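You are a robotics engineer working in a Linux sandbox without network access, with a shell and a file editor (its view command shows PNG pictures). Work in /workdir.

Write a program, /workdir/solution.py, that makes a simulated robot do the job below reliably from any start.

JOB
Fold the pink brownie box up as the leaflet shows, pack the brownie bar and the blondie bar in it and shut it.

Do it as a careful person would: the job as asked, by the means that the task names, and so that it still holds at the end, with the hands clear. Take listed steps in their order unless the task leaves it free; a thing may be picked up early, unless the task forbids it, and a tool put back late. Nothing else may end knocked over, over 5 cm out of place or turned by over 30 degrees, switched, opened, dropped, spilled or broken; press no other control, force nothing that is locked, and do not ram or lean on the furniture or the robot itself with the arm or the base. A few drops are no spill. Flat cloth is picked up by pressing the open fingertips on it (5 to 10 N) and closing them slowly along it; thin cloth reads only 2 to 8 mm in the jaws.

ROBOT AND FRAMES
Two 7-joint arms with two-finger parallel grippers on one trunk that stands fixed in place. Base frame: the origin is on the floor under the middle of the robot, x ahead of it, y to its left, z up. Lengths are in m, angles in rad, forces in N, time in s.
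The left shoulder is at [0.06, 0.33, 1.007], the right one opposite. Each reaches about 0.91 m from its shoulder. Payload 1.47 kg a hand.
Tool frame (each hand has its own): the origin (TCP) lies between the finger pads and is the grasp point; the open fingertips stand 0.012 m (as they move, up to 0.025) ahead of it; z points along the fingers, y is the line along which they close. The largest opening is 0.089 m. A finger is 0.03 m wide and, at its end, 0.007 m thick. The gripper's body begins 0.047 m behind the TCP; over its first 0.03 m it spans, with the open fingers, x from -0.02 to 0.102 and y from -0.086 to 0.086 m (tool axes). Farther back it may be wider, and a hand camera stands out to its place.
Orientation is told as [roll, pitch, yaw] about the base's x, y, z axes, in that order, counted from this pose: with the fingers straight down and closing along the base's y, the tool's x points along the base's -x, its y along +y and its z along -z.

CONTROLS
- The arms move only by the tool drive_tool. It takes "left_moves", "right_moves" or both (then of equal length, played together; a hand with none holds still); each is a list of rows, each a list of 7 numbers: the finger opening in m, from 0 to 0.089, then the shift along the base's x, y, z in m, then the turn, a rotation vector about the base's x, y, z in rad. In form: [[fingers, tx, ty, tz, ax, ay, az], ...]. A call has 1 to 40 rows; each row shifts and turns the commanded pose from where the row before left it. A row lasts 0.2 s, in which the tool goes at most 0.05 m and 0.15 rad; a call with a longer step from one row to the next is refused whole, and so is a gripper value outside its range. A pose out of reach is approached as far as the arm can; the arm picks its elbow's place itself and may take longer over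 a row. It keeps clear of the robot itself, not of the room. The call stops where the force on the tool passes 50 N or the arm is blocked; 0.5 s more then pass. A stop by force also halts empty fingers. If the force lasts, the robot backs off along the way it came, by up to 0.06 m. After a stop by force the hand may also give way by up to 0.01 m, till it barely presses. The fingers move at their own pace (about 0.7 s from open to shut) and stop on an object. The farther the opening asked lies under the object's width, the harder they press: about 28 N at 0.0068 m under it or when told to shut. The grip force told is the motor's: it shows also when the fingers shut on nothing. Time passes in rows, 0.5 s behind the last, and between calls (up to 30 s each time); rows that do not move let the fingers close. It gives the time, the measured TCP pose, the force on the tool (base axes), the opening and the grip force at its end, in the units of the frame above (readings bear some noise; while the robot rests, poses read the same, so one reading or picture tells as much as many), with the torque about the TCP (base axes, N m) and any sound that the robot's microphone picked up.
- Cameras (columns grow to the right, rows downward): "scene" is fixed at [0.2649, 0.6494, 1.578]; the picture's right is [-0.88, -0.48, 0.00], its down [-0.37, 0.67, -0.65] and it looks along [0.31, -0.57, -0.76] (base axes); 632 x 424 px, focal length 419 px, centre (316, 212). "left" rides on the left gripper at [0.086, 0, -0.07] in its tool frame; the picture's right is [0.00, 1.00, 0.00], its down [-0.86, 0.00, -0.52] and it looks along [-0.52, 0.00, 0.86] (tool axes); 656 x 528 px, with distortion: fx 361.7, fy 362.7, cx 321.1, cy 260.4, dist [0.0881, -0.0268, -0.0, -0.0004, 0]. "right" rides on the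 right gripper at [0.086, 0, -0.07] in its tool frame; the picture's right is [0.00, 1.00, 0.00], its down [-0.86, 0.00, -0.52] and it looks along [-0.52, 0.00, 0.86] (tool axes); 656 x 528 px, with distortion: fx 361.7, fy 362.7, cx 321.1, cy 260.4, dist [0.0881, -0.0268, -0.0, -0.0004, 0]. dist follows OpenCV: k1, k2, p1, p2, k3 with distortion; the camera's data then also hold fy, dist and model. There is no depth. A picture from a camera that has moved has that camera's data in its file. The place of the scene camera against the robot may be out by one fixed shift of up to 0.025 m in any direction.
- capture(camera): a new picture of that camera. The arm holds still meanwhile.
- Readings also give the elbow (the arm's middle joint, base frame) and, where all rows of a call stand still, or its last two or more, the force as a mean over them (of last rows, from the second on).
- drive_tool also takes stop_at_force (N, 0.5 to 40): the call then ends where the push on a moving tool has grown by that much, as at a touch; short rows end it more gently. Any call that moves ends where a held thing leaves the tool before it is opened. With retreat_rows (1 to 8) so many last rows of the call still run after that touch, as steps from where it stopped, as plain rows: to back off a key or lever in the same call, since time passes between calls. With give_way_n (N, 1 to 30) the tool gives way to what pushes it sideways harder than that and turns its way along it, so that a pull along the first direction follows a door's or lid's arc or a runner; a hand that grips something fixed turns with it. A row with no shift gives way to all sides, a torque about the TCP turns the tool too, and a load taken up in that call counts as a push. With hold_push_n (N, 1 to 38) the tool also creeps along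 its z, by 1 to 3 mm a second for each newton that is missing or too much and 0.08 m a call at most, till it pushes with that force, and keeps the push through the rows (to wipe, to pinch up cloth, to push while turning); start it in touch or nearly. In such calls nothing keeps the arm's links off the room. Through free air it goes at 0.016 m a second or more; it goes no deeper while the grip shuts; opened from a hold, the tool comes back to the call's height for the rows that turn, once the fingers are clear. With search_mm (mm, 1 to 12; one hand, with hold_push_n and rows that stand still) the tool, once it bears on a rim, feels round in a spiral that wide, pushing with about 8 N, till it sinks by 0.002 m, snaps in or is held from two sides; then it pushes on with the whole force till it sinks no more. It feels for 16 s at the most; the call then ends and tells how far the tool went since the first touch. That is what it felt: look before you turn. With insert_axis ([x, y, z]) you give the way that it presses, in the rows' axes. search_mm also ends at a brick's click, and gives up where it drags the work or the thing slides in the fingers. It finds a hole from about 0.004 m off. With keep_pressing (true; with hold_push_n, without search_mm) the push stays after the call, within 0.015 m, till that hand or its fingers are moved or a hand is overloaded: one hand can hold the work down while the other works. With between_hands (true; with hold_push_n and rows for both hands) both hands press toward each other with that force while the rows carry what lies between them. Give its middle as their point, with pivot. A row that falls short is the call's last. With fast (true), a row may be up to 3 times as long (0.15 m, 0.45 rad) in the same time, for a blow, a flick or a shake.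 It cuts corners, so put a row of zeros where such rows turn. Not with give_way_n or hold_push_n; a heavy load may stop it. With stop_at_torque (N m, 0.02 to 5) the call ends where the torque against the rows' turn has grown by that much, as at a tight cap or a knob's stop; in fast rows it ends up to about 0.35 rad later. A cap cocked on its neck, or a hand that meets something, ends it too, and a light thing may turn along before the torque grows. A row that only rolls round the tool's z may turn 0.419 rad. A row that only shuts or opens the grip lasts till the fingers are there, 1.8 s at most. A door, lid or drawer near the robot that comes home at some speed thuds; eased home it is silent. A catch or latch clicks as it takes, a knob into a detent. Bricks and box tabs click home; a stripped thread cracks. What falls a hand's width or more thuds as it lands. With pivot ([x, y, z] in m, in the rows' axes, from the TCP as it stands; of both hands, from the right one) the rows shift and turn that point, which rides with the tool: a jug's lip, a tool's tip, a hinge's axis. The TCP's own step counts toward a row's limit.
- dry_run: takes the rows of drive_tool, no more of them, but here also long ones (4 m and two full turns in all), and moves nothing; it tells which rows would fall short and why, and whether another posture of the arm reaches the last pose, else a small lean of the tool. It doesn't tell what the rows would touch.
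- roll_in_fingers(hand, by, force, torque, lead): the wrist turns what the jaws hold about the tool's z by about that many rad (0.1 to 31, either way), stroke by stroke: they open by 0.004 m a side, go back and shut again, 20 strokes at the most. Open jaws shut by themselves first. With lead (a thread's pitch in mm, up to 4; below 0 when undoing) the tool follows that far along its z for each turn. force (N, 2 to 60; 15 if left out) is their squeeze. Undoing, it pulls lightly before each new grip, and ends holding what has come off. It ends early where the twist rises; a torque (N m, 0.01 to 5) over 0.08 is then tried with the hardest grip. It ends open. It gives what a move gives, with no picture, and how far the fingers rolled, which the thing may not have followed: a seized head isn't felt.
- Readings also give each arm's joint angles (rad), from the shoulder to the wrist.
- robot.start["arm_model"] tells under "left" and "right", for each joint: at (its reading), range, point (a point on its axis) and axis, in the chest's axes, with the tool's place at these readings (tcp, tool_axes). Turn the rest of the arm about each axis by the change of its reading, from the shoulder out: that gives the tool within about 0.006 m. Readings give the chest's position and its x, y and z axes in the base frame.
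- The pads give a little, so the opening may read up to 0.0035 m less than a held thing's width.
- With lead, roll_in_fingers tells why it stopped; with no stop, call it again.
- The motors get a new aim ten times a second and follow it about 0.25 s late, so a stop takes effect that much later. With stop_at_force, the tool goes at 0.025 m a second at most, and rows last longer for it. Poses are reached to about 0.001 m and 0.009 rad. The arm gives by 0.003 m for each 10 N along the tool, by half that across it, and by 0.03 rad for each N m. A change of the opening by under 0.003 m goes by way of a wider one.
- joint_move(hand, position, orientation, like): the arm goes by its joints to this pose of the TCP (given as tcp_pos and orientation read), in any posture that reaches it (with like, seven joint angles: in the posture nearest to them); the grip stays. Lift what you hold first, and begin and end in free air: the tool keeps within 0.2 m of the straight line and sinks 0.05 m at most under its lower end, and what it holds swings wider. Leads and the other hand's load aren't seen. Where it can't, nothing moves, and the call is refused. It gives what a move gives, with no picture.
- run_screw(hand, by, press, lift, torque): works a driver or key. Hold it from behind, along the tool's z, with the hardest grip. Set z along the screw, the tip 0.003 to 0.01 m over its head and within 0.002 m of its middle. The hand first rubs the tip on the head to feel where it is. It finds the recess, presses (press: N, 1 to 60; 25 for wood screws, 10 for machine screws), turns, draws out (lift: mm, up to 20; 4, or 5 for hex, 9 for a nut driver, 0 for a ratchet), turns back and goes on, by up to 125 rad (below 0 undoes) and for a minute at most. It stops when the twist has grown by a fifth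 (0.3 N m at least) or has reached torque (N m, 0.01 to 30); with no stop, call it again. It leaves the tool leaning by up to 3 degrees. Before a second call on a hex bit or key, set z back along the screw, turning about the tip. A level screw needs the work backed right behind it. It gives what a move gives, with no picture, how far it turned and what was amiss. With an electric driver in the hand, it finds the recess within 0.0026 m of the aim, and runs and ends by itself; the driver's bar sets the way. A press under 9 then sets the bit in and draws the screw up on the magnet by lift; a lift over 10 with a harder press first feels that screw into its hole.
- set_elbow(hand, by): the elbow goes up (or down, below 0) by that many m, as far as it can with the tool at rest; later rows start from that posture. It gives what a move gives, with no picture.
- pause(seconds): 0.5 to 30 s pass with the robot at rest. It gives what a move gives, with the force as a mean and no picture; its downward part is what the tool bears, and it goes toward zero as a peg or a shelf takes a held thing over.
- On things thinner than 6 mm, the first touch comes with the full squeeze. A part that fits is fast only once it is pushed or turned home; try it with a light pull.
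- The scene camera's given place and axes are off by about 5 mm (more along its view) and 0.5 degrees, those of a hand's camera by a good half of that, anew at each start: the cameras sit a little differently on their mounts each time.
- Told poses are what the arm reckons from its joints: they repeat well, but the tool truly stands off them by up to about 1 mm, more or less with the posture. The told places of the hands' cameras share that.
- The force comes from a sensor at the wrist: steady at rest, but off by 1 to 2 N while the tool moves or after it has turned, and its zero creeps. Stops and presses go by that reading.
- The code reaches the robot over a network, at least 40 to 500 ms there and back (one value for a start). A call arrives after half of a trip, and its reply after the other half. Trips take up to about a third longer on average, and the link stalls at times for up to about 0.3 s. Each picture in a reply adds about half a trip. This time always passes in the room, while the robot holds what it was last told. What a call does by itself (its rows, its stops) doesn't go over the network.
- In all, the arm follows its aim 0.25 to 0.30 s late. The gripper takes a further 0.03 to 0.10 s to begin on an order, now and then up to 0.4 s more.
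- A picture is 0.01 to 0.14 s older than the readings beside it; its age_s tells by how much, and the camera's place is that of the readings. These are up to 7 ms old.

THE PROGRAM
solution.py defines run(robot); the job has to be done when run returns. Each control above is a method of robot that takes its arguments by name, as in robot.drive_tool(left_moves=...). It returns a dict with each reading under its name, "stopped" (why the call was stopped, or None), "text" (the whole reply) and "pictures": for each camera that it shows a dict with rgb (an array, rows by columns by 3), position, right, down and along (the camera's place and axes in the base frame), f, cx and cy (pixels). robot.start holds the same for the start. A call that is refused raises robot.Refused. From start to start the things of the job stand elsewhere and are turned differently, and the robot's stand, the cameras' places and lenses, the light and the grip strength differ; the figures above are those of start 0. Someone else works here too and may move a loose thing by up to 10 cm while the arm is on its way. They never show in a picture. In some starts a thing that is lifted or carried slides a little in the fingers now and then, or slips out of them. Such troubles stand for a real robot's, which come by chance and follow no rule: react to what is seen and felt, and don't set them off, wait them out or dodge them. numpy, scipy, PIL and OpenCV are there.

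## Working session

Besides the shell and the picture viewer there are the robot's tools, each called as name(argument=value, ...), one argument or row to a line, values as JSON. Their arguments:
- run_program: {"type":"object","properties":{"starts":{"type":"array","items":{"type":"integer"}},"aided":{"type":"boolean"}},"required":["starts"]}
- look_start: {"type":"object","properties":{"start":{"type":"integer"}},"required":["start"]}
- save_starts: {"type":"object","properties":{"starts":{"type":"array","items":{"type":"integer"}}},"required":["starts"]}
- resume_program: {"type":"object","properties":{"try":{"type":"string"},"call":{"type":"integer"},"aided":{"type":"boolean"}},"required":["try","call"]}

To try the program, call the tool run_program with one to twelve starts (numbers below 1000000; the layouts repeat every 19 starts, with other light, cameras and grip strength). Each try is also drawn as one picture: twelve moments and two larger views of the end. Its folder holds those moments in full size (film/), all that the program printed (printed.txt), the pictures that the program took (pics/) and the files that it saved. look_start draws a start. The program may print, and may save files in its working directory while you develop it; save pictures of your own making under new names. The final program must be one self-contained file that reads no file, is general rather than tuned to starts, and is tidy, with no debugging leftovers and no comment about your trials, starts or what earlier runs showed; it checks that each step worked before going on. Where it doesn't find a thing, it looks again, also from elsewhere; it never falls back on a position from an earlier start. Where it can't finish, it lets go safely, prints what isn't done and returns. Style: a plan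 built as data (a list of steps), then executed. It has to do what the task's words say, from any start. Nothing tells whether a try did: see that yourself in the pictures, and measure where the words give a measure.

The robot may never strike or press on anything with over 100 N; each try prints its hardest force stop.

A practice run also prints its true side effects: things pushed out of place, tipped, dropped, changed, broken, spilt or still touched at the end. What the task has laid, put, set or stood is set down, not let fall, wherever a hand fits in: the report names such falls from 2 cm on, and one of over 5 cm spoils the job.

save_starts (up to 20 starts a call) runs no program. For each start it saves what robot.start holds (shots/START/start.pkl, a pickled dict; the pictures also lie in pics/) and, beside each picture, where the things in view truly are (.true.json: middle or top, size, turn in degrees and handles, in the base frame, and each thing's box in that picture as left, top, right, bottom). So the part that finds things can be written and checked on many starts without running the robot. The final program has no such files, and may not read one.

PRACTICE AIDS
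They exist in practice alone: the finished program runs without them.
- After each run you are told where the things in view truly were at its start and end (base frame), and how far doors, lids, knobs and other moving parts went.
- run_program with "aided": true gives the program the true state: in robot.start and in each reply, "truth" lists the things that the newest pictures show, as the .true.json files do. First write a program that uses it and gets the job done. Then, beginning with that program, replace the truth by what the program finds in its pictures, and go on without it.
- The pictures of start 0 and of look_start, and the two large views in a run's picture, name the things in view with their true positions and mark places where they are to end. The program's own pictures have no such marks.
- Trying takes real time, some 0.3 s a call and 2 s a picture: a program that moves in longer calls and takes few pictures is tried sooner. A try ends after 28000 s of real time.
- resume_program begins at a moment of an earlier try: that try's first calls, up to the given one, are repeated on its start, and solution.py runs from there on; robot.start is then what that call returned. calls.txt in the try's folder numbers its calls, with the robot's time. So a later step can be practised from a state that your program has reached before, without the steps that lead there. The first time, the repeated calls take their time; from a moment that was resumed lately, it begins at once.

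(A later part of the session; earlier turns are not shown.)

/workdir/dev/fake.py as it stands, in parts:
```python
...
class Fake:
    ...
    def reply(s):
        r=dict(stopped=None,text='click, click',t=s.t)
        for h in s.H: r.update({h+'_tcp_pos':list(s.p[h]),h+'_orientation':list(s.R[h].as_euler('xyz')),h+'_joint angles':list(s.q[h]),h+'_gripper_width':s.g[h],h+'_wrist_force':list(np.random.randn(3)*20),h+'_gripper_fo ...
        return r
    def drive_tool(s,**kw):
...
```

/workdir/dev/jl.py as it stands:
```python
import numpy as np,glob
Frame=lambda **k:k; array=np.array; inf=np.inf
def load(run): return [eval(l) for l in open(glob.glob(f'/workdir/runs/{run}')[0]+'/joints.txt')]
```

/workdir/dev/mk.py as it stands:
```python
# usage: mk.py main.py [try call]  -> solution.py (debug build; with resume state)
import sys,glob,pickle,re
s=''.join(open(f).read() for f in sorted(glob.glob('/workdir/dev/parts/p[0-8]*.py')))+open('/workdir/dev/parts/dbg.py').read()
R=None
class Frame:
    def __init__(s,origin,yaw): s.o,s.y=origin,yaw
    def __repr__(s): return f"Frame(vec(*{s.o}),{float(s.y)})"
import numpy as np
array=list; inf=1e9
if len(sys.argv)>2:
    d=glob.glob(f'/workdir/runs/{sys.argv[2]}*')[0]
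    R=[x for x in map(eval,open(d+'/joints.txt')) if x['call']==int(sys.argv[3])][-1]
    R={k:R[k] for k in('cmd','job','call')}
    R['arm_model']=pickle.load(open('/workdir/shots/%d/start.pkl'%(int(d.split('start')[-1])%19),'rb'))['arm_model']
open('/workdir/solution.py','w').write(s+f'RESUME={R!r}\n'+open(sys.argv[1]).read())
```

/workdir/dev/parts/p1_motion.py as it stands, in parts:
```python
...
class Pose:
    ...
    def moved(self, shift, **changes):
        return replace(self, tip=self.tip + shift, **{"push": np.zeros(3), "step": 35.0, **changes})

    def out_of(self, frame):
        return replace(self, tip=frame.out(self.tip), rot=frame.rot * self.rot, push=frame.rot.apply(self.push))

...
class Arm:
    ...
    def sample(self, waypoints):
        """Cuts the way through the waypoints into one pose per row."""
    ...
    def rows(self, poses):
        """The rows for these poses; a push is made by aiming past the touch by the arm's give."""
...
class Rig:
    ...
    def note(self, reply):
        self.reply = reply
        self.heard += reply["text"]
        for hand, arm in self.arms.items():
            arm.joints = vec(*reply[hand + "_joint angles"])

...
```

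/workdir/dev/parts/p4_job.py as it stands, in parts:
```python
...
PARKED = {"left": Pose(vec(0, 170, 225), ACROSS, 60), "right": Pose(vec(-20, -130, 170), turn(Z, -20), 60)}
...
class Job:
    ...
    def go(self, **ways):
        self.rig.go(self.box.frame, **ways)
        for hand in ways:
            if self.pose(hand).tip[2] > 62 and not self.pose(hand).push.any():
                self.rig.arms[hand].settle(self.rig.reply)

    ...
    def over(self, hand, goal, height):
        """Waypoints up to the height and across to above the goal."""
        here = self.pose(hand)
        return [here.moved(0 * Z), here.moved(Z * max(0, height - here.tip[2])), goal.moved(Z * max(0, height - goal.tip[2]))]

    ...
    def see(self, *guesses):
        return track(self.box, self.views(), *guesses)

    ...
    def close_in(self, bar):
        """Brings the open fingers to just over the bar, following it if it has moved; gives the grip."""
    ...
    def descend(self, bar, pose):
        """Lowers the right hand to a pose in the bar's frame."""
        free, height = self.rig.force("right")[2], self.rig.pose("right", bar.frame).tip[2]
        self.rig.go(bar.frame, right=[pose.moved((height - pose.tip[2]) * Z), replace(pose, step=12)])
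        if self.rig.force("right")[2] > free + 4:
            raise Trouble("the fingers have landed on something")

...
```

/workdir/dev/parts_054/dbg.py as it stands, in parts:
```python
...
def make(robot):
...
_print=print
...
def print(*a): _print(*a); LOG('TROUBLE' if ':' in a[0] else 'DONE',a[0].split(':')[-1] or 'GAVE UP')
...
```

resume_program(
  try="054_start46",
  call=200,
  aided=true,
)

```text
start 46: the program crashed; ended at 447 s after 14 calls; force stops 0; side effects: bake brownie broken; picture: runs/056_start46/film.png
truly, at the start (base frame, m): pink brownie box middle [0.483, 0.143, 0.785], turned 6.0 degrees; brownie bar middle [0.514, -0.141, 0.8], turned -82.0 degrees; pink brownie box inside top [0.483, 0.145, 0.787], turned 6.0 degrees; blondie bar middle [0.603, -0.129, 0.8], turned -82.0 degrees; pink brownie box left back ear middle [0.372, 0.237, 0.785], turned to 0.0 degrees (shut 90.0, open 0.0); pink brownie box back wall middle [0.471, 0.249, 0.785], turned to -0.0 degrees (shut 90.0, open 0.0); pink brownie box left side middle [0.383, 0.132, 0.785], turned to -0.0 degrees (shut 90.0, open 0.0); pink brownie box left lid wing middle [0.37, 0.341, 0.785], turned to 0.0 degrees (shut 90.0, open 0.0); pink brownie box lid middle [0.46, 0.348, 0.785], turned to 0.0 degrees (shut 90.0, open 0.0); pink brownie box right back ear middle [0.571, 0.259, 0.785], turned to 0.0 degrees (shut 90.0, open 0.0); pink brownie box right side middle [0.583, 0.155, 0.785], turned to -0.0 degrees (shut 90.0, open 0.0); pink brownie box left front ear middle [0.396, 0.025, 0.785], turned to -0.0 degrees (shut 90.0, open 0.0); pink brownie box front wall middle [0.495, 0.038, 0.785], turned to -0.0 degrees (shut 90.0, open 0.0); pink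 brownie box right lid wing middle [0.55, 0.362, 0.785], turned to 0.0 degrees (shut 90.0, open 0.0); pink brownie box wall top middle [0.498, 0.011, 0.785], turned to -0.0 degrees (shut 90.0, open 0.0); pink brownie box lid flap middle [0.449, 0.444, 0.785], turned to 0.0 degrees (shut 90.0, open 0.0)
truly, at the end (base frame, m): pink brownie box middle [0.492, 0.102, 0.785], turned -1.0 degrees; brownie bar middle [0.513, -0.141, 0.8], turned -83.0 degrees; pink brownie box inside top [0.492, 0.103, 0.787], turned -1.0 degrees; blondie bar middle [0.603, -0.129, 0.8], turned -82.0 degrees; serving slab middle [0.559, -0.135, 0.787], turned -82.0 degrees; pink brownie box lid flap middle [0.496, 0.309, 0.942], turned to 91.0 degrees (shut 90.0, open 0.0); pink brownie box front wall middle [0.491, 0.02, 0.809], turned to 89.4 degrees (shut 90.0, open 0.0); pink brownie box right front ear middle [0.538, 0.022, 0.809], turned to 89.6 degrees (shut 90.0, open 0.0); pink brownie box wall top middle [0.491, 0.023, 0.833], turned to 88.9 degrees (shut 90.0, open 0.0); pink brownie box inner wall middle [0.491, 0.027, 0.809], turned to 90.2 degrees (shut 90.0, open 0.0); pink brownie box lid middle [0.495, 0.271, 0.873], turned to 6.0 degrees (shut 90.0, open 0.0); pink brownie box left front ear middle [0.443, 0.024, 0.81], turned to 89.6 degrees (shut 90.0, open 0.0); pink brownie box right lid wing middle [0.58, 0.262, 0.884], turned to 45.3 degrees (shut 90.0, open 0.0); pink brownie box left lid wing middle [0.411, 0.264, 0.885], turned to 50.7 degrees (shut 90.0, open 0.0); pink brownie box right side middle [0.569, 0.1, 0.809], turned to 89.2 degrees (shut 90.0, open 0.0); pink brownie box left side middle [0.415, 0.103, 0.809], turned to 89.1 degrees (shut 90.0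, open 0.0)
truly, parts that move: pink brownie box left back ear turns from 90 (shut) to 0 (open) degrees: 0 at the start, 0 to 92.1 on the way, 92.1 at the end; pink brownie box back wall turns from 90 (shut) to 0 (open) degrees: -0 at the start, -0 to 41.3 on the way, 41.2 at the end; pink brownie box left side turns from 90 (shut) to 0 (open) degrees: -0 at the start, -0 to 89.2 on the way, 89.1 at the end; pink brownie box left lid wing turns from 90 (shut) to 0 (open) degrees: 0 at the start, 0 to 50.7 on the way, 50.7 at the end; pink brownie box lid turns from 90 (shut) to 0 (open) degrees: 0 at the start, 0 to 6.1 on the way, 6 at the end; pink brownie box right back ear turns from 90 (shut) to 0 (open) degrees: 0 at the start, 0 to 91.9 on the way, 91.9 at the end; pink brownie box right side turns from 90 (shut) to 0 (open) degrees: -0 at the start, -0 to 89.2 on the way, 89.2 at the end; pink brownie box left front ear turns from 90 (shut) to 0 (open) degrees: -0 at the start, -0 to 89.6 on the way, 89.6 at the end
Traceback (most recent call last):
  File "solution.py", line 1441, in run
    a,b=job.bars.values(); grip=job.pick_up(a); job.relocate(b)
                                ~~~~~~~~~~~^^^
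  File "solution.py", line 1145, in pick_up
    raise Trouble("the bar is not in the fingers")
<run_path>.Trouble: the bar is not in the fingers
```

```bash
cd /workdir/runs/056_start46 && cat log.txt; tail -8 calls.txt | cut -c1-700; cd ../../dev; python3 - <<'E'
from jl import *
J=load('056_start46'); J=list(J.values()) if isinstance(J,dict) else J
for x in J: print(x['call'],x['tag'],x['t'],x['cmd']['right'][3],x['right_gripper_width'],x['right_gripper_force'],x['right_tcp_pos'],x['right_wrist_force'],x['stopped'])
E
```

```text
  SEE at[490.5 102.2 783.9]-1.5 ERR[-1.7  0.5  0.1]-0.8 {'back wall': 42, 'lid': 8}  [(117, 118), (117, 118)]
430 #203 run l[-0.2 251.9 225]g60 F[-3 -4 1] rF[-0 2 21] LS=89 RS=89 LBE=92 RBE=92 FW=89 WT=89 IW=90 BW=41 LID=6 LW=51 RW=45
434 #204 close_in r[28.9 -242.1 81.4]g70 F[0 -2 -1]
  BAR brownie True [ 513.4 -141.6  799.9] -82 ERR[-0.6 -0.6 -0.1]-0 tilt0
437 #207 descend r[29.2 -242.7 41.6]g70 F[0 -2 -1] LFE=90 RFE=90 FL=91
  BAR brownie True [ 513.5 -141.7  799.9] -83 ERR[-0.5 -0.7 -0.1]-1 tilt0
439 #210 descend r[29.3 -242.8 11.5]g70 F[0 -2 -1]
443 #212 pick_up r[29.6 -243.2 11.4]g38 F[-0 -2 -1]
445 #213 pick_up r[29.6 -243.2 11.4]g36 F[0 -2 -0]
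446 #214 pick_up r[29.6 -243.1 11.7]g70 F[0 -2 -1]
207 436.6 s drive_tool
208 436.8 s capture
209 437.2 s capture
210 438.9 s drive_tool
211 441.6 s drive_tool
212 443.1 s drive_tool
213 445.1 s drive_tool
214 446.5 s drive_tool
203 run 429.6 0.0 0.0 22.5 [0.4876, 0.1008, 0.8089] [-0.1, 1.8, 21.2] None
204 close_in 434.0 70.0 0.0696 0.1 [0.5129, -0.1407, 0.8838] [0.1, -2.2, -0.8] None
207 descend 436.6 70.0 0.0696 0.0 [0.5132, -0.1411, 0.844] [0.0, -2.1, -1.0] None
210 descend 438.9 70.0 0.0696 0.1 [0.5134, -0.1412, 0.8139] [0.2, -2.2, -0.8] None
212 pick_up 443.1 37.6 0.0384 1.9 [0.5136, -0.1416, 0.8193] [-0.2, -2.0, -1.3] None
213 pick_up 445.1 36.6 0.0365 2.7 [0.5137, -0.1416, 0.8195] [0.0, -2.2, -0.5] None
214 pick_up 446.5 70.0 0.0703 0.0 [0.5137, -0.1415, 0.814] [0.1, -2.2, -1.1] None
```

```bash
cd /workdir/runs && for d in 039* 040* 041*; do echo == $d; grep -n -i "pack\|pick\|left the tool" $d/log.txt | cut -c1-200 | head -24; done; cat ../dev/jl.py; ls 056_start46 056_start46/pics
```

```text
== 039_start7
30:267.8 #89 pack r[ 13.4 -316.5 13.6]g70 F[ 0.7 -0.3 0.6] box[-0.5 0.1]0.7
31:269.1 #90 pack r[ 14. -315.9 13.5]g40 F[ 0.8 -0.3 -0.7] box[-0.5 0.1]0.7
32:274.0 #92 pack r[30.5 -0.4 9. ]g41 F[ 0.6 -0.4 0.4] box[-0.4 0.2]0.5
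33:275.1 #93 pack r[30.4 -0.6 9.7]g53 F[ 0.5 -0.3 0.3] box[-0.4 0.2]0.5
34:276.3 #94 pack r[30.4 -1.1 79.7]g53 F[ 0.7 -0.4 0.4] box[-0.4 0.2]0.5
35:280.3 #95 pack r[ -79.7 -332.4 12.9]g70 F[ 0.5 -0.1 0.1] box[-0.1 -0.1]0.2
36:281.5 #96 pack r[ -79. -333.2 12.3]g44 F[ 0.8 -0.1 -0.8] box[-0.1 -0.1]0.2
37:285.9 #97 pack r[-31.3 -0.8 9.5]g44 F[ 0.6 -0.3 -0.4] box[0. 0.]0.0
38:287.0 #98 pack r[-31.4 -0.6 9.9]g53 F[ 0.8 -0. 0.3] box[0. 0.]0.0
39:288.2 #99 pack r[-31.6 -1.2 79.8]g53 F[ 0.8 -0.4 0.5] box[0. 0.]0.0
== 040_start7
== 041_start7
import numpy as np,glob
Frame=lambda **k:k; array=np.array; inf=np.inf
def load(run): return [eval(l) for l in open(glob.glob(f'/workdir/runs/{run}')[0]+'/joints.txt')]
056_start46:
calls.txt
film
film.png
joints.txt
log.txt
looks.txt
pics
printed.txt
solution.py

056_start46/pics:
239_left.json
239_left.png
240_right.json
240_right.png
243_left.json
243_left.png
244_right.json
244_right.png
246_left.json
246_left.png
247_right.json
247_right.png
```

```bash
cd /workdir/dev; python3 - <<'E'
from jl import *
import glob,os
for d in sorted(glob.glob('/workdir/runs/0[3-5]*')):
    if not os.path.exists(d+'/joints.txt'): continue
    try: J=load(d.split('/')[-1])
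    except Exception as e: print(d,'ERR',e); continue
    J=list(J.values()) if isinstance(J,dict) else J
    o=''
    for a,x in zip(J,J[1:]):
        if 'cmd' in x:
            g=x['cmd']['right'][3]; g0=a['cmd']['right'][3]
            if 33<g<42 and g0>g+0.5 and x.get('tag') in('pack','pick_up'): o+=' | %.0f>%.1f: %.1f %.1fN calls%d dt%.1f'%(g0,g,x['right_gripper_width']*1e3,x['right_gripper_force'],x['call']-a['call'],x['t']-a['t'])
        elif 'right_gripper_width' in x and 33<x['right_gripper_width']*1e3<46 and a['right_gripper_width']>.05: o+=' | %.1f %.1fN'%(x['right_gripper_width']*1e3,x['right_gripper_force'])
    if o: print(d[-11:],o)
E
python3 - <<'E'
import json
for t in json.load(open('/workdir/shots/0/pics/000_scene.true.json')) if True else []:
    if isinstance(t,dict) and 'bar' in t.get('name',''): print(t)
E
```

```text
/039_start7  | 70>41.0: 39.9 13.9N calls1 dt1.3 | 70>41.0: 43.9 7.1N calls1 dt1.2
/043_start0  | 70>38.0: 39.1 4.6N calls1 dt2.0 | 70>38.0: 39.6 0.7N calls1 dt1.5 | 70>38.0: 43.2 16.3N calls1 dt2.1
043_start14  | 70>38.0: 39.3 3.3N calls1 dt1.4 | 70>38.0: 43.2 13.9N calls1 dt1.8
/043_start7  | 70>38.0: 39.6 3.2N calls1 dt1.2 | 70>38.0: 43.2 14.0N calls1 dt1.3
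/043_start9  | 70>38.0: 39.7 3.0N calls1 dt1.4 | 70>38.0: 43.1 16.2N calls1 dt1.8 | 70>38.0: 43.1 4.1N calls1 dt1.9
/044_start1  | 70>38.0: 36.0 21.1N calls1 dt2.0 | 70>38.0: 38.8 2.2N calls1 dt1.4 | 70>38.0: 43.2 15.2N calls1 dt1.4
044_start11  | 70>38.0: 39.6 4.8N calls2 dt2.7 | 70>38.0: 43.3 16.0N calls1 dt2.5
/044_start2  | 70>38.0: 39.1 3.8N calls1 dt1.2 | 70>38.0: 42.8 15.6N calls1 dt1.8
/044_start3  | 70>38.0: 39.5 3.2N calls1 dt1.3 | 70>38.0: 43.2 13.9N calls1 dt2.0
/044_start4  | 70>38.0: 39.3 4.2N calls1 dt1.2 | 70>38.0: 43.2 14.1N calls1 dt1.3
/044_start5  | 70>38.0: 39.3 4.0N calls1 dt1.6 | 70>38.0: 43.2 15.7N calls1 dt1.6
/044_start8  | 70>38.0: 39.1 4.0N calls1 dt1.3 | 70>38.0: 43.3 12.7N calls1 dt2.0
049_start10  | 70>34.0: 36.8 7.4N calls1 dt1.8 | 70>38.0: 43.2 14.5N calls1 dt1.8
049_start15  | 70>34.0: 35.6 7.7N calls1 dt1.9 | 70>38.0: 43.2 15.9N calls1 dt1.9
049_start18  | 70>34.0: 35.3 3.7N calls1 dt2.0 | 70>34.0: 36.0 8.5N calls1 dt2.0 | 70>38.0: 42.8 17.2N calls1 dt1.9
/049_start6  | 70>34.0: 36.5 6.8N calls1 dt1.9 | 70>38.0: 43.1 15.6N calls1 dt1.9
052_start19  | 70>35.0: 37.6 6.3N calls1 dt2.0 | 70>38.0: 43.2 16.5N calls1 dt1.9
052_start24  | 70>35.0: 37.2 7.3N calls1 dt1.9 | 70>35.0: 37.2 6.9N calls1 dt1.9 | 70>38.0: 43.2 16.5N calls1 dt1.9
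052_start26  | 70>35.0: 37.2 6.3N calls1 dt1.8 | 70>38.0: 43.2 15.6N calls1 dt1.9
052_start31  | 70>35.0: 36.7 5.9N calls1 dt1.9 | 70>35.0: 37.2 6.0N calls1 dt1.9 | 70>38.0: 43.2 14.1N calls1 dt1.9
052_start32  | 70>35.0: 38.0 6.8N calls1 dt1.8 | 70>38.0: 43.3 13.6N calls1 dt1.8
052_start33  | 70>35.0: 36.9 6.0N calls1 dt2.0 | 70>38.0: 43.2 15.8N calls1 dt2.0
052_start35  | 70>35.0: 37.2 5.9N calls1 dt1.9 | 70>38.0: 43.3 13.6N calls1 dt1.9 | 70>38.0: 43.3 13.0N calls1 dt2.0
052_start36  | 70>35.0: 37.2 7.1N calls1 dt1.9 | 70>38.0: 42.8 14.5N calls1 dt1.9
054_start28  | 70>35.0: 36.4 6.0N calls1 dt2.4 | 70>35.0: 35.9 2.9N calls2 dt3.2
054_start30  | 70>35.0: 37.4 6.5N calls1 dt2.0 | 70>38.0: 43.0 15.8N calls1 dt2.0
054_start39  | 70>35.0: 36.9 7.0N calls1 dt1.8 | 70>38.0: 43.1 13.7N calls1 dt1.8
054_start40  | 70>35.0: 37.2 5.8N calls1 dt1.9 | 70>38.0: 43.2 14.8N calls1 dt1.9
054_start41  | 70>35.0: 37.1 6.7N calls1 dt2.0 | 70>38.0: 43.2 13.4N calls1 dt2.0
054_start42  | 70>35.0: 37.2 6.2N calls1 dt2.1 | 70>38.0: 43.3 14.2N calls1 dt2.1
054_start44  | 70>35.0: 37.6 6.4N calls1 dt1.9 | 70>38.0: 43.5 11.4N calls1 dt1.8
054_start46  | 70>35.0: 37.2 6.6N calls1 dt2.0 | 70>38.0: 43.2 16.0N calls1 dt1.9
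054_start47  | 70>35.0: 36.7 6.3N calls1 dt2.1 | 70>38.0: 43.2 15.7N calls1 dt2.1
054_start48  | 70>35.0: 37.2 6.5N calls1 dt1.8 | 70>38.0: 43.3 16.2N calls1 dt1.8
055_start46  | 70>38.0: 39.1 3.6N calls1 dt2.0 | 70>38.0: 38.9 1.6N calls2 dt3.7 | 38>34.9: 35.5 4.4N calls1 dt2.0 | 70>38.0: 43.2 15.9N calls1 dt1.9
056_start46  | 70>37.6: 38.4 1.9N calls2 dt4.2 | 38>36.6: 36.5 2.7N calls1 dt2.0
```

```bash
cd /workdir/dev; cat > m2.py <<'E'
def run(robot):
    job=make(robot); job.see({"back wall":41,"lid":6})
    job.go(left=job.over("left", PARKED["left"].moved(80 * Y), 225))
    a,b=job.bars.values(); grip=job.close_in(a); job.descend(a,grip); R=job.rig
    def tell(gap,n=2):
        arm=R.arms['right']; r=R.robot.drive_tool(right_moves=arm.rows([replace(grip,gap=gap).out_of(a.frame)]*n)); R.note(r)
        _print(gap,r['t'],round(r['right_gripper_width']*1e3,1),r['right_gripper_force'],r['stopped'],[l for l in r['text'].split('\n') if 'hear' in l],[(t['name'],t['centre'],t.get('size')) for t in r.get('truth',[]) if 'box' not in t['name'] and 'brownie' in t['name']])
    for g in (52,48,44.9,41.8,41.8,41.8,50,50,43.3,40.2,40.2,40.2,50,50,42,38.9,38.9,38.9,50,50,43.3,40.2,40.2):
        tell(g)
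        if g in(52,50,38.9): R.robot.capture(camera='right')
    tell(55)
E
python3 mk.py m2.py 054_start46 200; cat ../runs/044_start11/printed.txt | tail -5; python3 - <<'E'
from PIL import Image
import glob
print(sorted(glob.glob('/workdir/runs/056_start46/film/*')))
E
```

```text
fold the near wing up: its edge does not come off the table
fold the near wing up: its edge does not come off the table
done
['/workdir/runs/056_start46/film/00_422s.png', '/workdir/runs/056_start46/film/01_422s.png', '/workdir/runs/056_start46/film/02_422s.png', '/workdir/runs/056_start46/film/03_445s.png', '/workdir/runs/056_start46/film/04_445s.png', '/workdir/runs/056_start46/film/05_445s.png', '/workdir/runs/056_start46/film/06_445s.png', '/workdir/runs/056_start46/film/07_445s.png', '/workdir/runs/056_start46/film/08_445s.png', '/workdir/runs/056_start46/film/09_447s.png', '/workdir/runs/056_start46/film/10_447s.png', '/workdir/runs/056_start46/film/11_447s.png']
```

resume_program(
  try="054_start46",
  call=200,
  aided=true,
)

```text
start 46: the program ran to its end; ended at 472 s after 44 calls; force stops 0; side effects: none; picture: runs/057_start46/film.png
truly, at the start (base frame, m): pink brownie box middle [0.483, 0.143, 0.785], turned 6.0 degrees; brownie bar middle [0.514, -0.141, 0.8], turned -82.0 degrees; pink brownie box inside top [0.483, 0.145, 0.787], turned 6.0 degrees; blondie bar middle [0.603, -0.129, 0.8], turned -82.0 degrees; pink brownie box left back ear middle [0.372, 0.237, 0.785], turned to 0.0 degrees (shut 90.0, open 0.0); pink brownie box back wall middle [0.471, 0.249, 0.785], turned to -0.0 degrees (shut 90.0, open 0.0); pink brownie box left side middle [0.383, 0.132, 0.785], turned to -0.0 degrees (shut 90.0, open 0.0); pink brownie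 box left lid wing middle [0.37, 0.341, 0.785], turned to 0.0 degrees (shut 90.0, open 0.0); pink brownie box lid middle [0.46, 0.348, 0.785], turned to 0.0 degrees (shut 90.0, open 0.0); pink brownie box right back ear middle [0.571, 0.259, 0.785], turned to 0.0 degrees (shut 90.0, open 0.0); pink brownie box right side middle [0.583, 0.155, 0.785], turned to -0.0 degrees (shut 90.0, open 0.0); pink brownie box left front ear middle [0.396, 0.025, 0.785], turned to -0.0 degrees (shut 90.0, open 0.0); pink brownie box front wall middle [0.495, 0.038, 0.785], turned to -0.0 degrees (shut 90.0, open 0.0); pink brownie box right lid wing middle [0.55, 0.362, 0.785], turned to 0.0 degrees (shut 90.0, open 0.0); pink brownie box wall top middle [0.498, 0.011, 0.785], turned to -0.0 degrees (shut 90.0, open 0.0); pink brownie box lid flap middle [0.449, 0.444, 0.785], turned to 0.0 degrees (shut 90.0, open 0.0)
truly, at the end (base frame, m): pink brownie box middle [0.492, 0.102, 0.785], turned -1.0 degrees; brownie bar middle [0.514, -0.141, 0.8], turned -82.0 degrees; pink brownie box inside top [0.492, 0.103, 0.787], turned -1.0 degrees; blondie bar middle [0.603, -0.129, 0.8], turned -82.0 degrees; serving slab middle [0.559, -0.135, 0.787], turned -82.0 degrees; pink brownie box lid flap middle [0.496, 0.308, 0.942], turned to 91.0 degrees (shut 90.0, open 0.0); pink brownie box front wall middle [0.491, 0.02, 0.809], turned to 89.4 degrees (shut 90.0, open 0.0); pink brownie box right front ear middle [0.538, 0.023, 0.809], turned to 89.6 degrees (shut 90.0, open 0.0); pink brownie box wall top middle [0.491, 0.023, 0.833], turned to 88.9 degrees (shut 90.0, open 0.0); pink brownie box inner wall middle [0.491, 0.027, 0.809], turned to 90.2 degrees (shut 90.0, open 0.0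); pink brownie box lid middle [0.495, 0.271, 0.873], turned to 6.0 degrees (shut 90.0, open 0.0); pink brownie box left front ear middle [0.443, 0.024, 0.81], turned to 89.6 degrees (shut 90.0, open 0.0); pink brownie box right lid wing middle [0.58, 0.262, 0.884], turned to 45.3 degrees (shut 90.0, open 0.0); pink brownie box left lid wing middle [0.411, 0.264, 0.885], turned to 50.7 degrees (shut 90.0, open 0.0); pink brownie box right side middle [0.569, 0.1, 0.809], turned to 89.2 degrees (shut 90.0, open 0.0); pink brownie box left side middle [0.415, 0.103, 0.809], turned to 89.1 degrees (shut 90.0, open 0.0)
truly, parts that move: pink brownie box left back ear turns from 90 (shut) to 0 (open) degrees: 0 at the start, 0 to 92.1 on the way, 92.1 at the end; pink brownie box back wall turns from 90 (shut) to 0 (open) degrees: -0 at the start, -0 to 41.3 on the way, 41.3 at the end; pink brownie box left side turns from 90 (shut) to 0 (open) degrees: -0 at the start, -0 to 89.2 on the way, 89.1 at the end; pink brownie box left lid wing turns from 90 (shut) to 0 (open) degrees: 0 at the start, 0 to 50.7 on the way, 50.7 at the end; pink brownie box lid turns from 90 (shut) to 0 (open) degrees: 0 at the start, 0 to 6.1 on the way, 6 at the end; pink brownie box right back ear turns from 90 (shut) to 0 (open) degrees: 0 at the start, 0 to 91.9 on the way, 91.9 at the end; pink brownie box right side turns from 90 (shut) to 0 (open) degrees: -0 at the start, -0 to 89.2 on the way, 89.2 at the end; pink brownie box left front ear turns from 90 (shut) to 0 (open) degrees: -0 at the start, -0 to 89.6 on the way, 89.6 at the end
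52 439.9 51.6 0.1 None [] [('brownie bar', [0.514, -0.141, 0.8], [0.1, 0.046, 0.02])]
48 441.4 47.5 0.0 None [] [('brownie bar', [0.514, -0.141, 0.8], [0.1, 0.046, 0.02])]
44.9 442.6 45.1 0.6 None [] [('brownie bar', [0.513, -0.141, 0.8], [0.1, 0.046, 0.02])]
41.8 444.0 41.5 1.8 None [] [('brownie bar', [0.513, -0.141, 0.8], [0.1, 0.046, 0.02])]
41.8 445.2 41.5 1.5 None [] [('brownie bar', [0.513, -0.141, 0.8], [0.1, 0.046, 0.02])]
41.8 446.3 42.0 1.7 None [] [('brownie bar', [0.513, -0.141, 0.8], [0.1, 0.046, 0.02])]
50 447.5 49.7 0.1 None [] [('brownie bar', [0.513, -0.141, 0.8], [0.1, 0.046, 0.02])]
50 449.1 49.7 0.1 None [] [('brownie bar', [0.513, -0.141, 0.8], [0.1, 0.046, 0.02])]
43.3 451.4 43.7 1.6 stopped in row 2 (right hand): the held thing left the tool; the commanded pose is now the measured one [] [('brownie bar', [0.514, -0.141, 0.8], [0.1, 0.046, 0.02])]
40.2 452.7 40.3 2.5 None [] [('brownie bar', [0.514, -0.141, 0.8], [0.1, 0.046, 0.02])]
40.2 454.0 40.8 2.3 None [] [('brownie bar', [0.514, -0.141, 0.8], [0.1, 0.046, 0.02])]
40.2 455.1 40.3 2.8 None [] [('brownie bar', [0.514, -0.141, 0.8], [0.1, 0.046, 0.02])]
50 456.3 49.7 0.2 None [] [('brownie bar', [0.514, -0.141, 0.8], [0.1, 0.046, 0.02])]
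50 457.8 49.7 0.1 None [] [('brownie bar', [0.514, -0.141, 0.8], [0.1, 0.046, 0.02])]
42 459.4 42.0 1.1 None [] [('brownie bar', [0.514, -0.141, 0.8], [0.1, 0.046, 0.02])]
38.9 460.7 39.6 3.1 None [] [('brownie bar', [0.514, -0.141, 0.8], [0.1, 0.046, 0.02])]
38.9 462.3 39.6 4.2 None [] [('brownie bar', [0.514, -0.141, 0.8], [0.1, 0.046, 0.02])]
38.9 463.8 39.6 3.5 None [] [('brownie bar', [0.514, -0.141, 0.8], [0.1, 0.046, 0.02])]
50 465.3 50.4 0.1 None [] [('brownie bar', [0.514, -0.141, 0.8], [0.1, 0.046, 0.02])]
50 466.8 50.4 0.1 None [] [('brownie bar', [0.514, -0.141, 0.8], [0.1, 0.046, 0.02])]
43.3 468.5 43.7 1.1 None [] [('brownie bar', [0.514, -0.141, 0.8], [0.1, 0.046, 0.02])]
40.2 469.9 40.8 2.5 None [] [('brownie bar', [0.514, -0.141, 0.8], [0.1, 0.046, 0.02])]
40.2 471.0 40.8 2.2 None [] [('brownie bar', [0.514, -0.141, 0.8], [0.1, 0.046, 0.02])]
55 472.2 54.7 0.0 None [] [('brownie bar', [0.514, -0.141, 0.8], [0.1, 0.046, 0.02])]
```

```bash
cd /workdir/dev; cat > m2.py <<'E'
def run(robot):
    job=make(robot); job.see({"back wall":41,"lid":6})
    job.go(left=job.over("left", PARKED["left"].moved(80 * Y), 225))
    a,b=job.bars.values(); grip=job.close_in(a); job.descend(a,grip); R=job.rig
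    def tell(*gaps):
        arm=R.arms['right']; t=R.reply['t']; r=R.robot.drive_tool(right_moves=arm.rows(arm.sample([replace(grip,gap=g).out_of(a.frame) for g in gaps]))); R.note(r)
        return f"{r['right_gripper_width']*1e3:.1f}/{r['right_gripper_force']}({r['t']-t:.1f}s)"+('STOP' if r['stopped'] else '')+''.join(l for l in r['text'].split('\n') if 'hear' in l)+''.join(str(t['size']) for t in r.get('truth',[]) if t['name']=='brownie bar' and t['size'][1]!=.046)
    for wide,seq,n in ((70,[38]*5,7),(53,[38]*5,5),(70,[35]*5,6),(53,[35]*5,4),(70,[48,44.5,41,37.5,37.5,37.5],4),(70,[38]*5,2)):
        o=[]
        for k in range(n):
            tell(wide,wide); o.append(tell(*seq))
        _print(wide,seq[:4],*o); R.robot.capture(camera='right')
    tell(55)
E
python3 mk.py m2.py 054_start46 200
```

```text
(no output)
```

resume_program(
  try="054_start46",
  call=200,
  aided=true,
)

```text
start 46: the program ran to its end; ended at 538 s after 73 calls; force stops 0; side effects: none; picture: runs/058_start46/film.png
truly, at the start (base frame, m): pink brownie box middle [0.483, 0.143, 0.785], turned 6.0 degrees; brownie bar middle [0.514, -0.141, 0.8], turned -82.0 degrees; pink brownie box inside top [0.483, 0.145, 0.787], turned 6.0 degrees; blondie bar middle [0.603, -0.129, 0.8], turned -82.0 degrees; pink brownie box left back ear middle [0.372, 0.237, 0.785], turned to 0.0 degrees (shut 90.0, open 0.0); pink brownie box back wall middle [0.471, 0.249, 0.785], turned to -0.0 degrees (shut 90.0, open 0.0); pink brownie box left side middle [0.383, 0.132, 0.785], turned to -0.0 degrees (shut 90.0, open 0.0); pink brownie box left lid wing middle [0.37, 0.341, 0.785], turned to 0.0 degrees (shut 90.0, open 0.0); pink brownie box lid middle [0.46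, 0.348, 0.785], turned to 0.0 degrees (shut 90.0, open 0.0); pink brownie box right back ear middle [0.571, 0.259, 0.785], turned to 0.0 degrees (shut 90.0, open 0.0); pink brownie box right side middle [0.583, 0.155, 0.785], turned to -0.0 degrees (shut 90.0, open 0.0); pink brownie box left front ear middle [0.396, 0.025, 0.785], turned to -0.0 degrees (shut 90.0, open 0.0); pink brownie box front wall middle [0.495, 0.038, 0.785], turned to -0.0 degrees (shut 90.0, open 0.0); pink brownie box right lid wing middle [0.55, 0.362, 0.785], turned to 0.0 degrees (shut 90.0, open 0.0); pink brownie box wall top middle [0.498, 0.011, 0.785], turned to -0.0 degrees (shut 90.0, open 0.0); pink brownie box lid flap middle [0.449, 0.444, 0.785], turned to 0.0 degrees (shut 90.0, open 0.0)
truly, at the end (base frame, m): pink brownie box middle [0.492, 0.102, 0.785], turned -1.0 degrees; brownie bar middle [0.513, -0.14, 0.8], turned -82.0 degrees; pink brownie box inside top [0.492, 0.103, 0.787], turned -1.0 degrees; blondie bar middle [0.603, -0.129, 0.8], turned -82.0 degrees; serving slab middle [0.559, -0.135, 0.787], turned -82.0 degrees; pink brownie box lid flap middle [0.496, 0.309, 0.942], turned to 91.0 degrees (shut 90.0, open 0.0); pink brownie box front wall middle [0.491, 0.02, 0.809], turned to 89.4 degrees (shut 90.0, open 0.0); pink brownie box right front ear middle [0.539, 0.023, 0.809], turned to 89.6 degrees (shut 90.0, open 0.0); pink brownie box wall top middle [0.491, 0.023, 0.833], turned to 88.9 degrees (shut 90.0, open 0.0); pink brownie box inner wall middle [0.491, 0.027, 0.809], turned to 90.2 degrees (shut 90.0, open 0.0); pink brownie box lid middle [0.495, 0.271, 0.873], turned to 6.0 degrees (shut 90.0, open 0.0); pink brownie box left front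 ear middle [0.443, 0.024, 0.81], turned to 89.6 degrees (shut 90.0, open 0.0); pink brownie box right lid wing middle [0.58, 0.262, 0.884], turned to 45.3 degrees (shut 90.0, open 0.0); pink brownie box left lid wing middle [0.411, 0.264, 0.885], turned to 50.7 degrees (shut 90.0, open 0.0); pink brownie box right side middle [0.569, 0.1, 0.809], turned to 89.2 degrees (shut 90.0, open 0.0); pink brownie box left side middle [0.415, 0.103, 0.809], turned to 89.1 degrees (shut 90.0, open 0.0)
truly, parts that move: pink brownie box left back ear turns from 90 (shut) to 0 (open) degrees: 0 at the start, 0 to 92.1 on the way, 92.1 at the end; pink brownie box back wall turns from 90 (shut) to 0 (open) degrees: -0 at the start, -0 to 41.3 on the way, 41.3 at the end; pink brownie box left side turns from 90 (shut) to 0 (open) degrees: -0 at the start, -0 to 89.2 on the way, 89.1 at the end; pink brownie box left lid wing turns from 90 (shut) to 0 (open) degrees: 0 at the start, 0 to 50.7 on the way, 50.7 at the end; pink brownie box lid turns from 90 (shut) to 0 (open) degrees: 0 at the start, 0 to 6.1 on the way, 6 at the end; pink brownie box right back ear turns from 90 (shut) to 0 (open) degrees: 0 at the start, 0 to 91.9 on the way, 91.9 at the end; pink brownie box right side turns from 90 (shut) to 0 (open) degrees: -0 at the start, -0 to 89.2 on the way, 89.2 at the end; pink brownie box left front ear turns from 90 (shut) to 0 (open) degrees: -0 at the start, -0 to 89.6 on the way, 89.6 at the end
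70 [38, 38, 38, 38] 39.1/3.5(1.9s) 37.9/5.7(2.5s) 39.1/3.3(2.0s) 39.1/4.7(2.0s) 39.1/3.8(1.9s) 39.1/3.1(2.0s) 39.1/4.5(1.9s)
53 [38, 38, 38, 38] 39.1/3.7(1.8s) 39.6/3.1(1.8s) 39.1/4.0(2.3s) 39.6/4.0(1.8s) 39.6/3.0(1.8s)
70 [35, 35, 35, 35] 37.2/6.6(2.0s) 37.2/6.9(2.0s) 37.2/6.7(1.9s) 37.2/6.4(2.0s) 37.2/7.0(2.5s) 37.7/5.7(2.0s)
53 [35, 35, 35, 35] 37.2/7.0(1.8s) 37.2/6.8(1.8s) 37.7/6.2(1.8s) 37.2/6.7(1.8s)
70 [48, 44.5, 41, 37.5] 39.1/3.9(2.8s)STOP 38.4/5.4(2.1s) 38.9/4.5(2.5s) 38.9/3.9(3.0s)STOP
70 [38, 38, 38, 38] 39.1/3.2(2.0s) 39.1/2.6(1.9s)
```

```bash
cd /workdir/dev; python3 - <<'E'
from jl import *
for r in('056_start46','055_start46'):
  J=load(r)
  for x in J:
    if x['tag'] in('pick_up','descend','stagger','run'): print(x['call'],x['tag'],x['t'],x['cmd']['right'][3],x['right_gripper_width'],x['right_gripper_force'],x['right_tcp_pos'],[(t['centre'],t['size']) for t in x.get('truth',[]) if t['name']=='brownie bar'])
E
sed -n '225,250p' ../runs/055_start46/calls.txt | tr '\n' ';'
cat > m2.py <<'E'
def run(robot):
    job=make(robot); job.see({"back wall":41,"lid":6})
    job.go(left=job.over("left", PARKED["left"].moved(80 * Y), 225))
    a,b=job.bars.values(); grip=job.close_in(a); job.descend(a,grip); R=job.rig
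    def tell(*gaps):
        arm=R.arms['right']; t=R.reply['t']; r=R.robot.drive_tool(right_moves=arm.rows(arm.sample([replace(grip,gap=g).out_of(a.frame) for g in gaps]))); R.note(r)
        return f"{r['right_gripper_width']*1e3:.1f}/{r['right_gripper_force']}({r['t']-t:.1f}s)"+('STOP'+r['stopped'][15] if r['stopped'] else '')
    for k in range(10):
        tell(70,70); _print('step',tell(48,44.5,41,37.5,37.5,37.5),tell(37.5,37.5),tell(37.5,37.5))
    for k in range(4):
        tell(55,55); _print('small',tell(38,38,38),tell(37,37),tell(38,38))
    tell(55)
E
python3 mk.py m2.py 054_start46 200
```

```text
203 run 429.6 0.0 0.0 22.5 [0.4876, 0.1008, 0.8089] [([0.514, -0.141, 0.8], [0.1, 0.046, 0.02])]
207 descend 436.6 70.0 0.0696 0.0 [0.5132, -0.1411, 0.844] [([0.514, -0.141, 0.8], [0.1, 0.046, 0.02])]
210 descend 438.9 70.0 0.0696 0.1 [0.5134, -0.1412, 0.8139] [([0.514, -0.141, 0.8], [0.1, 0.046, 0.02])]
212 pick_up 443.1 37.6 0.0384 1.9 [0.5136, -0.1416, 0.8193] [([0.513, -0.141, 0.8], [0.1, 0.046, 0.02])]
213 pick_up 445.1 36.6 0.0365 2.7 [0.5137, -0.1416, 0.8195] [([0.513, -0.141, 0.8], [0.1, 0.046, 0.02])]
214 pick_up 446.5 70.0 0.0703 0.0 [0.5137, -0.1415, 0.814] [([0.513, -0.141, 0.8], [0.1, 0.046, 0.02])]
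203 run 429.9 0.0 0.0 22.4 [0.4877, 0.1008, 0.8089] [([0.514, -0.141, 0.8], [0.1, 0.046, 0.02])]
207 descend 436.8 70.0 0.0696 0.0 [0.5132, -0.1414, 0.8438] [([0.514, -0.141, 0.8], [0.1, 0.046, 0.02])]
210 descend 439.2 70.0 0.0696 0.1 [0.5137, -0.1427, 0.8145] [([0.514, -0.141, 0.8], [0.1, 0.046, 0.02])]
211 pick_up 441.2 38.0 0.0391 3.6 [0.5138, -0.1423, 0.8201] [([0.514, -0.141, 0.801], [0.1, 0.046, 0.02])]
214 run 444.1 38.0 0.0391 3.3 [0.5504, -0.1406, 0.8199] [([0.55, -0.139, 0.801], [0.1, 0.046, 0.02])]
215 run 445.7 46.0 0.0461 0.1 [0.5502, -0.1409, 0.8184] [([0.55, -0.14, 0.8], [0.1, 0.046, 0.02])]
220 stagger 451.5 16.0 0.0163 0.1 [0.5384, -0.0677, 0.8887] [([0.549, -0.14, 0.8], [0.1, 0.046, 0.02])]
221 descend 453.7 16.0 0.0163 0.0 [0.5387, -0.0681, 0.8215] [([0.549, -0.14, 0.8], [0.1, 0.046, 0.02])]
222 stagger 456.2 16.0 0.0163 0.1 [0.543, -0.1046, 0.8207] [([0.553, -0.175, 0.8], [0.1, 0.046, 0.02])]
223 stagger 458.4 16.0 0.0163 0.0 [0.6142, -0.2005, 0.8894] [([0.553, -0.175, 0.8], [0.1, 0.046, 0.02])]
224 descend 460.6 16.0 0.0163 0.0 [0.6139, -0.2, 0.8217] [([0.553, -0.175, 0.8], [0.1, 0.046, 0.02])]
225 stagger 463.1 16.0 0.0163 0.0 [0.6074, -0.1652, 0.8214] [([0.553, -0.175, 0.8], [0.1, 0.046, 0.02])]
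229 descend 467.7 70.0 0.0703 0.0 [0.553, -0.1768, 0.8451] [([0.553, -0.175, 0.8], [0.1, 0.046, 0.02])]
232 descend 470.1 70.0 0.0703 0.0 [0.5536, -0.1767, 0.8147] [([0.553, -0.175, 0.8], [0.1, 0.046, 0.02])]
234 pick_up 473.8 38.0 0.0389 1.6 [0.5527, -0.1755, 0.8198] [([0.552, -0.174, 0.8], [0.1, 0.046, 0.02])]
235 pick_up 475.8 34.9 0.0355 4.4 [0.5527, -0.1754, 0.8202] [([0.552, -0.174, 0.8], [0.1, 0.046, 0.02])]
251 descend 497.2 70.0 0.0696 0.1 [0.6011, -0.0947, 0.8444] [([0.521, 0.103, 0.797], [0.1, 0.046, 0.02])]
254 descend 499.7 70.0 0.0696 0.1 [0.6015, -0.095, 0.8143] [([0.521, 0.103, 0.797], [0.1, 0.046, 0.02])]
255 pick_up 501.6 38.0 0.0432 15.9 [0.6012, -0.0951, 0.8198] [([0.521, 0.103, 0.797], [0.1, 0.046, 0.02])]
225 463.1 s drive_tool;226 465.1 s drive_tool;227 465.3 s capture;228 465.7 s capture;229 467.7 s drive_tool;230 467.9 s capture;231 468.3 s capture;232 470.1 s drive_tool;233 472.9 s drive_tool;234 473.8 s drive_tool;235 475.8 s drive_tool;236 477.6 s drive_tool;237 477.8 s capture;238 478.2 s capture;239 481.6 s drive_tool;240 481.8 s capture;241 482.1 s capture;242 483.8 s drive_tool;243 485.2 s drive_tool;244 486.3 s drive_tool;245 489.9 s drive_tool;246 490.1 s capture;247 491.7 s drive_tool;248 494.7 s drive_tool;249 494.9 s capture;250 495.3 s capture;
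```

resume_program(
  try="054_start46",
  call=200,
)

```text
start 46: the program ran to its end; ended at 525 s after 67 calls; force stops 0; side effects: bake brownie broken; picture: runs/059_start46/film.png
truly, at the start (base frame, m): pink brownie box middle [0.483, 0.143, 0.785], turned 6.0 degrees; brownie bar middle [0.514, -0.141, 0.8], turned -82.0 degrees; pink brownie box inside top [0.483, 0.145, 0.787], turned 6.0 degrees; blondie bar middle [0.603, -0.129, 0.8], turned -82.0 degrees; pink brownie box left back ear middle [0.372, 0.237, 0.785], turned to 0.0 degrees (shut 90.0, open 0.0); pink brownie box back wall middle [0.471, 0.249, 0.785], turned to -0.0 degrees (shut 90.0, open 0.0); pink brownie box left side middle [0.383, 0.132, 0.785], turned to -0.0 degrees (shut 90.0, open 0.0); pink brownie box left lid wing middle [0.37, 0.341, 0.785], turned to 0.0 degrees (shut 90.0, open 0.0); pink brownie box lid middle [0.46, 0.348, 0.785], turned to 0.0 degrees (shut 90.0, open 0.0); pink brownie box right back ear middle [0.571, 0.259, 0.785], turned to 0.0 degrees (shut 90.0, open 0.0); pink brownie box right side middle [0.583, 0.155, 0.785], turned to -0.0 degrees (shut 90.0, open 0.0); pink brownie box left front ear middle [0.396, 0.025, 0.785], turned to -0.0 degrees (shut 90.0, open 0.0); pink brownie box front wall middle [0.495, 0.038, 0.785], turned to -0.0 degrees (shut 90.0, open 0.0); pink brownie box right lid wing middle [0.55, 0.362, 0.785], turned to 0.0 degrees (shut 90.0, open 0.0); pink brownie box wall top middle [0.498, 0.011, 0.785], turned to -0.0 degrees (shut 90.0, open 0.0); pink brownie box lid flap middle [0.449, 0.444, 0.785], turned to 0.0 degrees (shut 90.0, open 0.0)
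truly, at the end (base frame, m): pink brownie box middle [0.492, 0.102, 0.785], turned -1.0 degrees; brownie bar middle [0.513, -0.141, 0.8], turned -83.0 degrees; pink brownie box inside top [0.492, 0.103, 0.787], turned -1.0 degrees; blondie bar middle [0.603, -0.129, 0.8], turned -82.0 degrees; serving slab middle [0.559, -0.135, 0.787], turned -82.0 degrees; pink brownie box lid flap middle [0.496, 0.309, 0.942], turned to 91.0 degrees (shut 90.0, open 0.0); pink brownie box front wall middle [0.491, 0.02, 0.809], turned to 89.4 degrees (shut 90.0, open 0.0); pink brownie box right front ear middle [0.538, 0.023, 0.809], turned to 89.6 degrees (shut 90.0, open 0.0); pink brownie box wall top middle [0.491, 0.023, 0.833], turned to 88.9 degrees (shut 90.0, open 0.0); pink brownie box inner wall middle [0.491, 0.027, 0.809], turned to 90.2 degrees (shut 90.0, open 0.0); pink brownie box lid middle [0.495, 0.271, 0.873], turned to 6.0 degrees (shut 90.0, open 0.0); pink brownie box left front ear middle [0.443, 0.024, 0.81], turned to 89.6 degrees (shut 90.0, open 0.0); pink brownie box right lid wing middle [0.58, 0.262, 0.884], turned to 45.3 degrees (shut 90.0, open 0.0); pink brownie box left lid wing middle [0.411, 0.264, 0.885], turned to 50.7 degrees (shut 90.0, open 0.0); pink brownie box right side middle [0.569, 0.1, 0.809], turned to 89.2 degrees (shut 90.0, open 0.0); pink brownie box left side middle [0.415, 0.103, 0.809], turned to 89.1 degrees (shut 90.0, open 0.0)
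truly, parts that move: pink brownie box left back ear turns from 90 (shut) to 0 (open) degrees: 0 at the start, 0 to 92.1 on the way, 92.1 at the end; pink brownie box back wall turns from 90 (shut) to 0 (open) degrees: -0 at the start, -0 to 41.3 on the way, 41.3 at the end; pink brownie box left side turns from 90 (shut) to 0 (open) degrees: -0 at the start, -0 to 89.2 on the way, 89.1 at the end; pink brownie box left lid wing turns from 90 (shut) to 0 (open) degrees: 0 at the start, 0 to 50.7 on the way, 50.7 at the end; pink brownie box lid turns from 90 (shut) to 0 (open) degrees: 0 at the start, 0 to 6.1 on the way, 6 at the end; pink brownie box right back ear turns from 90 (shut) to 0 (open) degrees: 0 at the start, 0 to 91.9 on the way, 91.9 at the end; pink brownie box right side turns from 90 (shut) to 0 (open) degrees: -0 at the start, -0 to 89.2 on the way, 89.2 at the end; pink brownie box left front ear turns from 90 (shut) to 0 (open) degrees: -0 at the start, -0 to 89.6 on the way, 89.6 at the end
step 38.4/3.2(3.1s)STOP6 38.4/3.3(1.1s) 38.4/3.7(1.2s)
step 37.7/3.3(2.1s) 37.7/3.8(1.2s) 37.7/3.5(1.1s)
step 37.7/3.4(2.2s) 37.7/3.5(1.1s) 37.7/4.1(1.2s)
step 37.7/3.9(2.2s) 37.7/4.1(1.2s) 37.7/4.1(1.2s)
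step 37.7/4.0(2.2s) 37.7/3.9(1.2s) 37.7/3.7(1.2s)
step 37.9/3.2(2.4s) 37.9/3.6(1.1s) 37.9/3.6(1.2s)
step 37.7/3.4(2.3s) 37.9/3.6(1.1s) 37.9/3.5(1.3s)
step 37.7/3.7(2.5s) 37.7/4.0(1.2s) 37.7/3.9(1.2s)
step 37.7/3.5(2.1s) 37.7/3.3(1.2s) 37.7/4.5(1.2s)
step 37.7/3.7(2.4s) 37.7/4.3(1.1s) 37.7/3.9(1.2s)
small 38.4/2.6(1.3s) 37.9/3.2(1.4s) 38.9/2.4(1.7s)
small 38.9/2.7(1.6s) 37.9/2.7(1.9s) 38.9/2.5(1.8s)
small 38.9/2.9(1.4s) 37.9/3.5(1.4s) 35.5/19.2(1.7s)
small 38.9/1.4(1.4s) 37.9/3.0(1.6s)STOP2 38.4/1.8(1.7s)
```

```bash
cd /workdir/dev; cat > m2.py <<'E'
def run(robot):
    job=make(robot); job.see({"back wall":41,"lid":6})
    job.go(left=job.over("left", PARKED["left"].moved(80 * Y), 225))
    a,b=job.bars.values(); grip=job.close_in(a); R=job.rig
    def raw(gaps,dz=0):
        t=R.reply['t']; r=R.robot.drive_tool(right_moves=[[g/1e3,0,0,dz,0,0,0] for g in gaps]); R.note(r)
        return f"{r['right_gripper_width']*1e3-gaps[-1]:.1f}/{r['right_gripper_force']:.0f}"+('STOP' if r['stopped'] else '')
    job.rig.go(a.frame,right=[grip.moved(60*Z)])
    for travel in (10,20,28,34,40,46,52,58,64):
        o=[]
        for k in range(5):
            raw([20+travel]*4,-.0005); o.append(raw([20],.002))
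        _print('air',travel,*o)
    raw([53]*2); grip=replace(grip,gap=53); job.descend(a,grip.moved(5*Z))
    for wide,g,n in ((50,38,30),(50,35,25)):
        o=[]
        for k in range(n):
            raw([wide]*2); o.append(raw([g]*3))
        _print(wide,g,*o)
    raw([55])
E
python3 mk.py m2.py 054_start46 200
```

```text
(no output)
```

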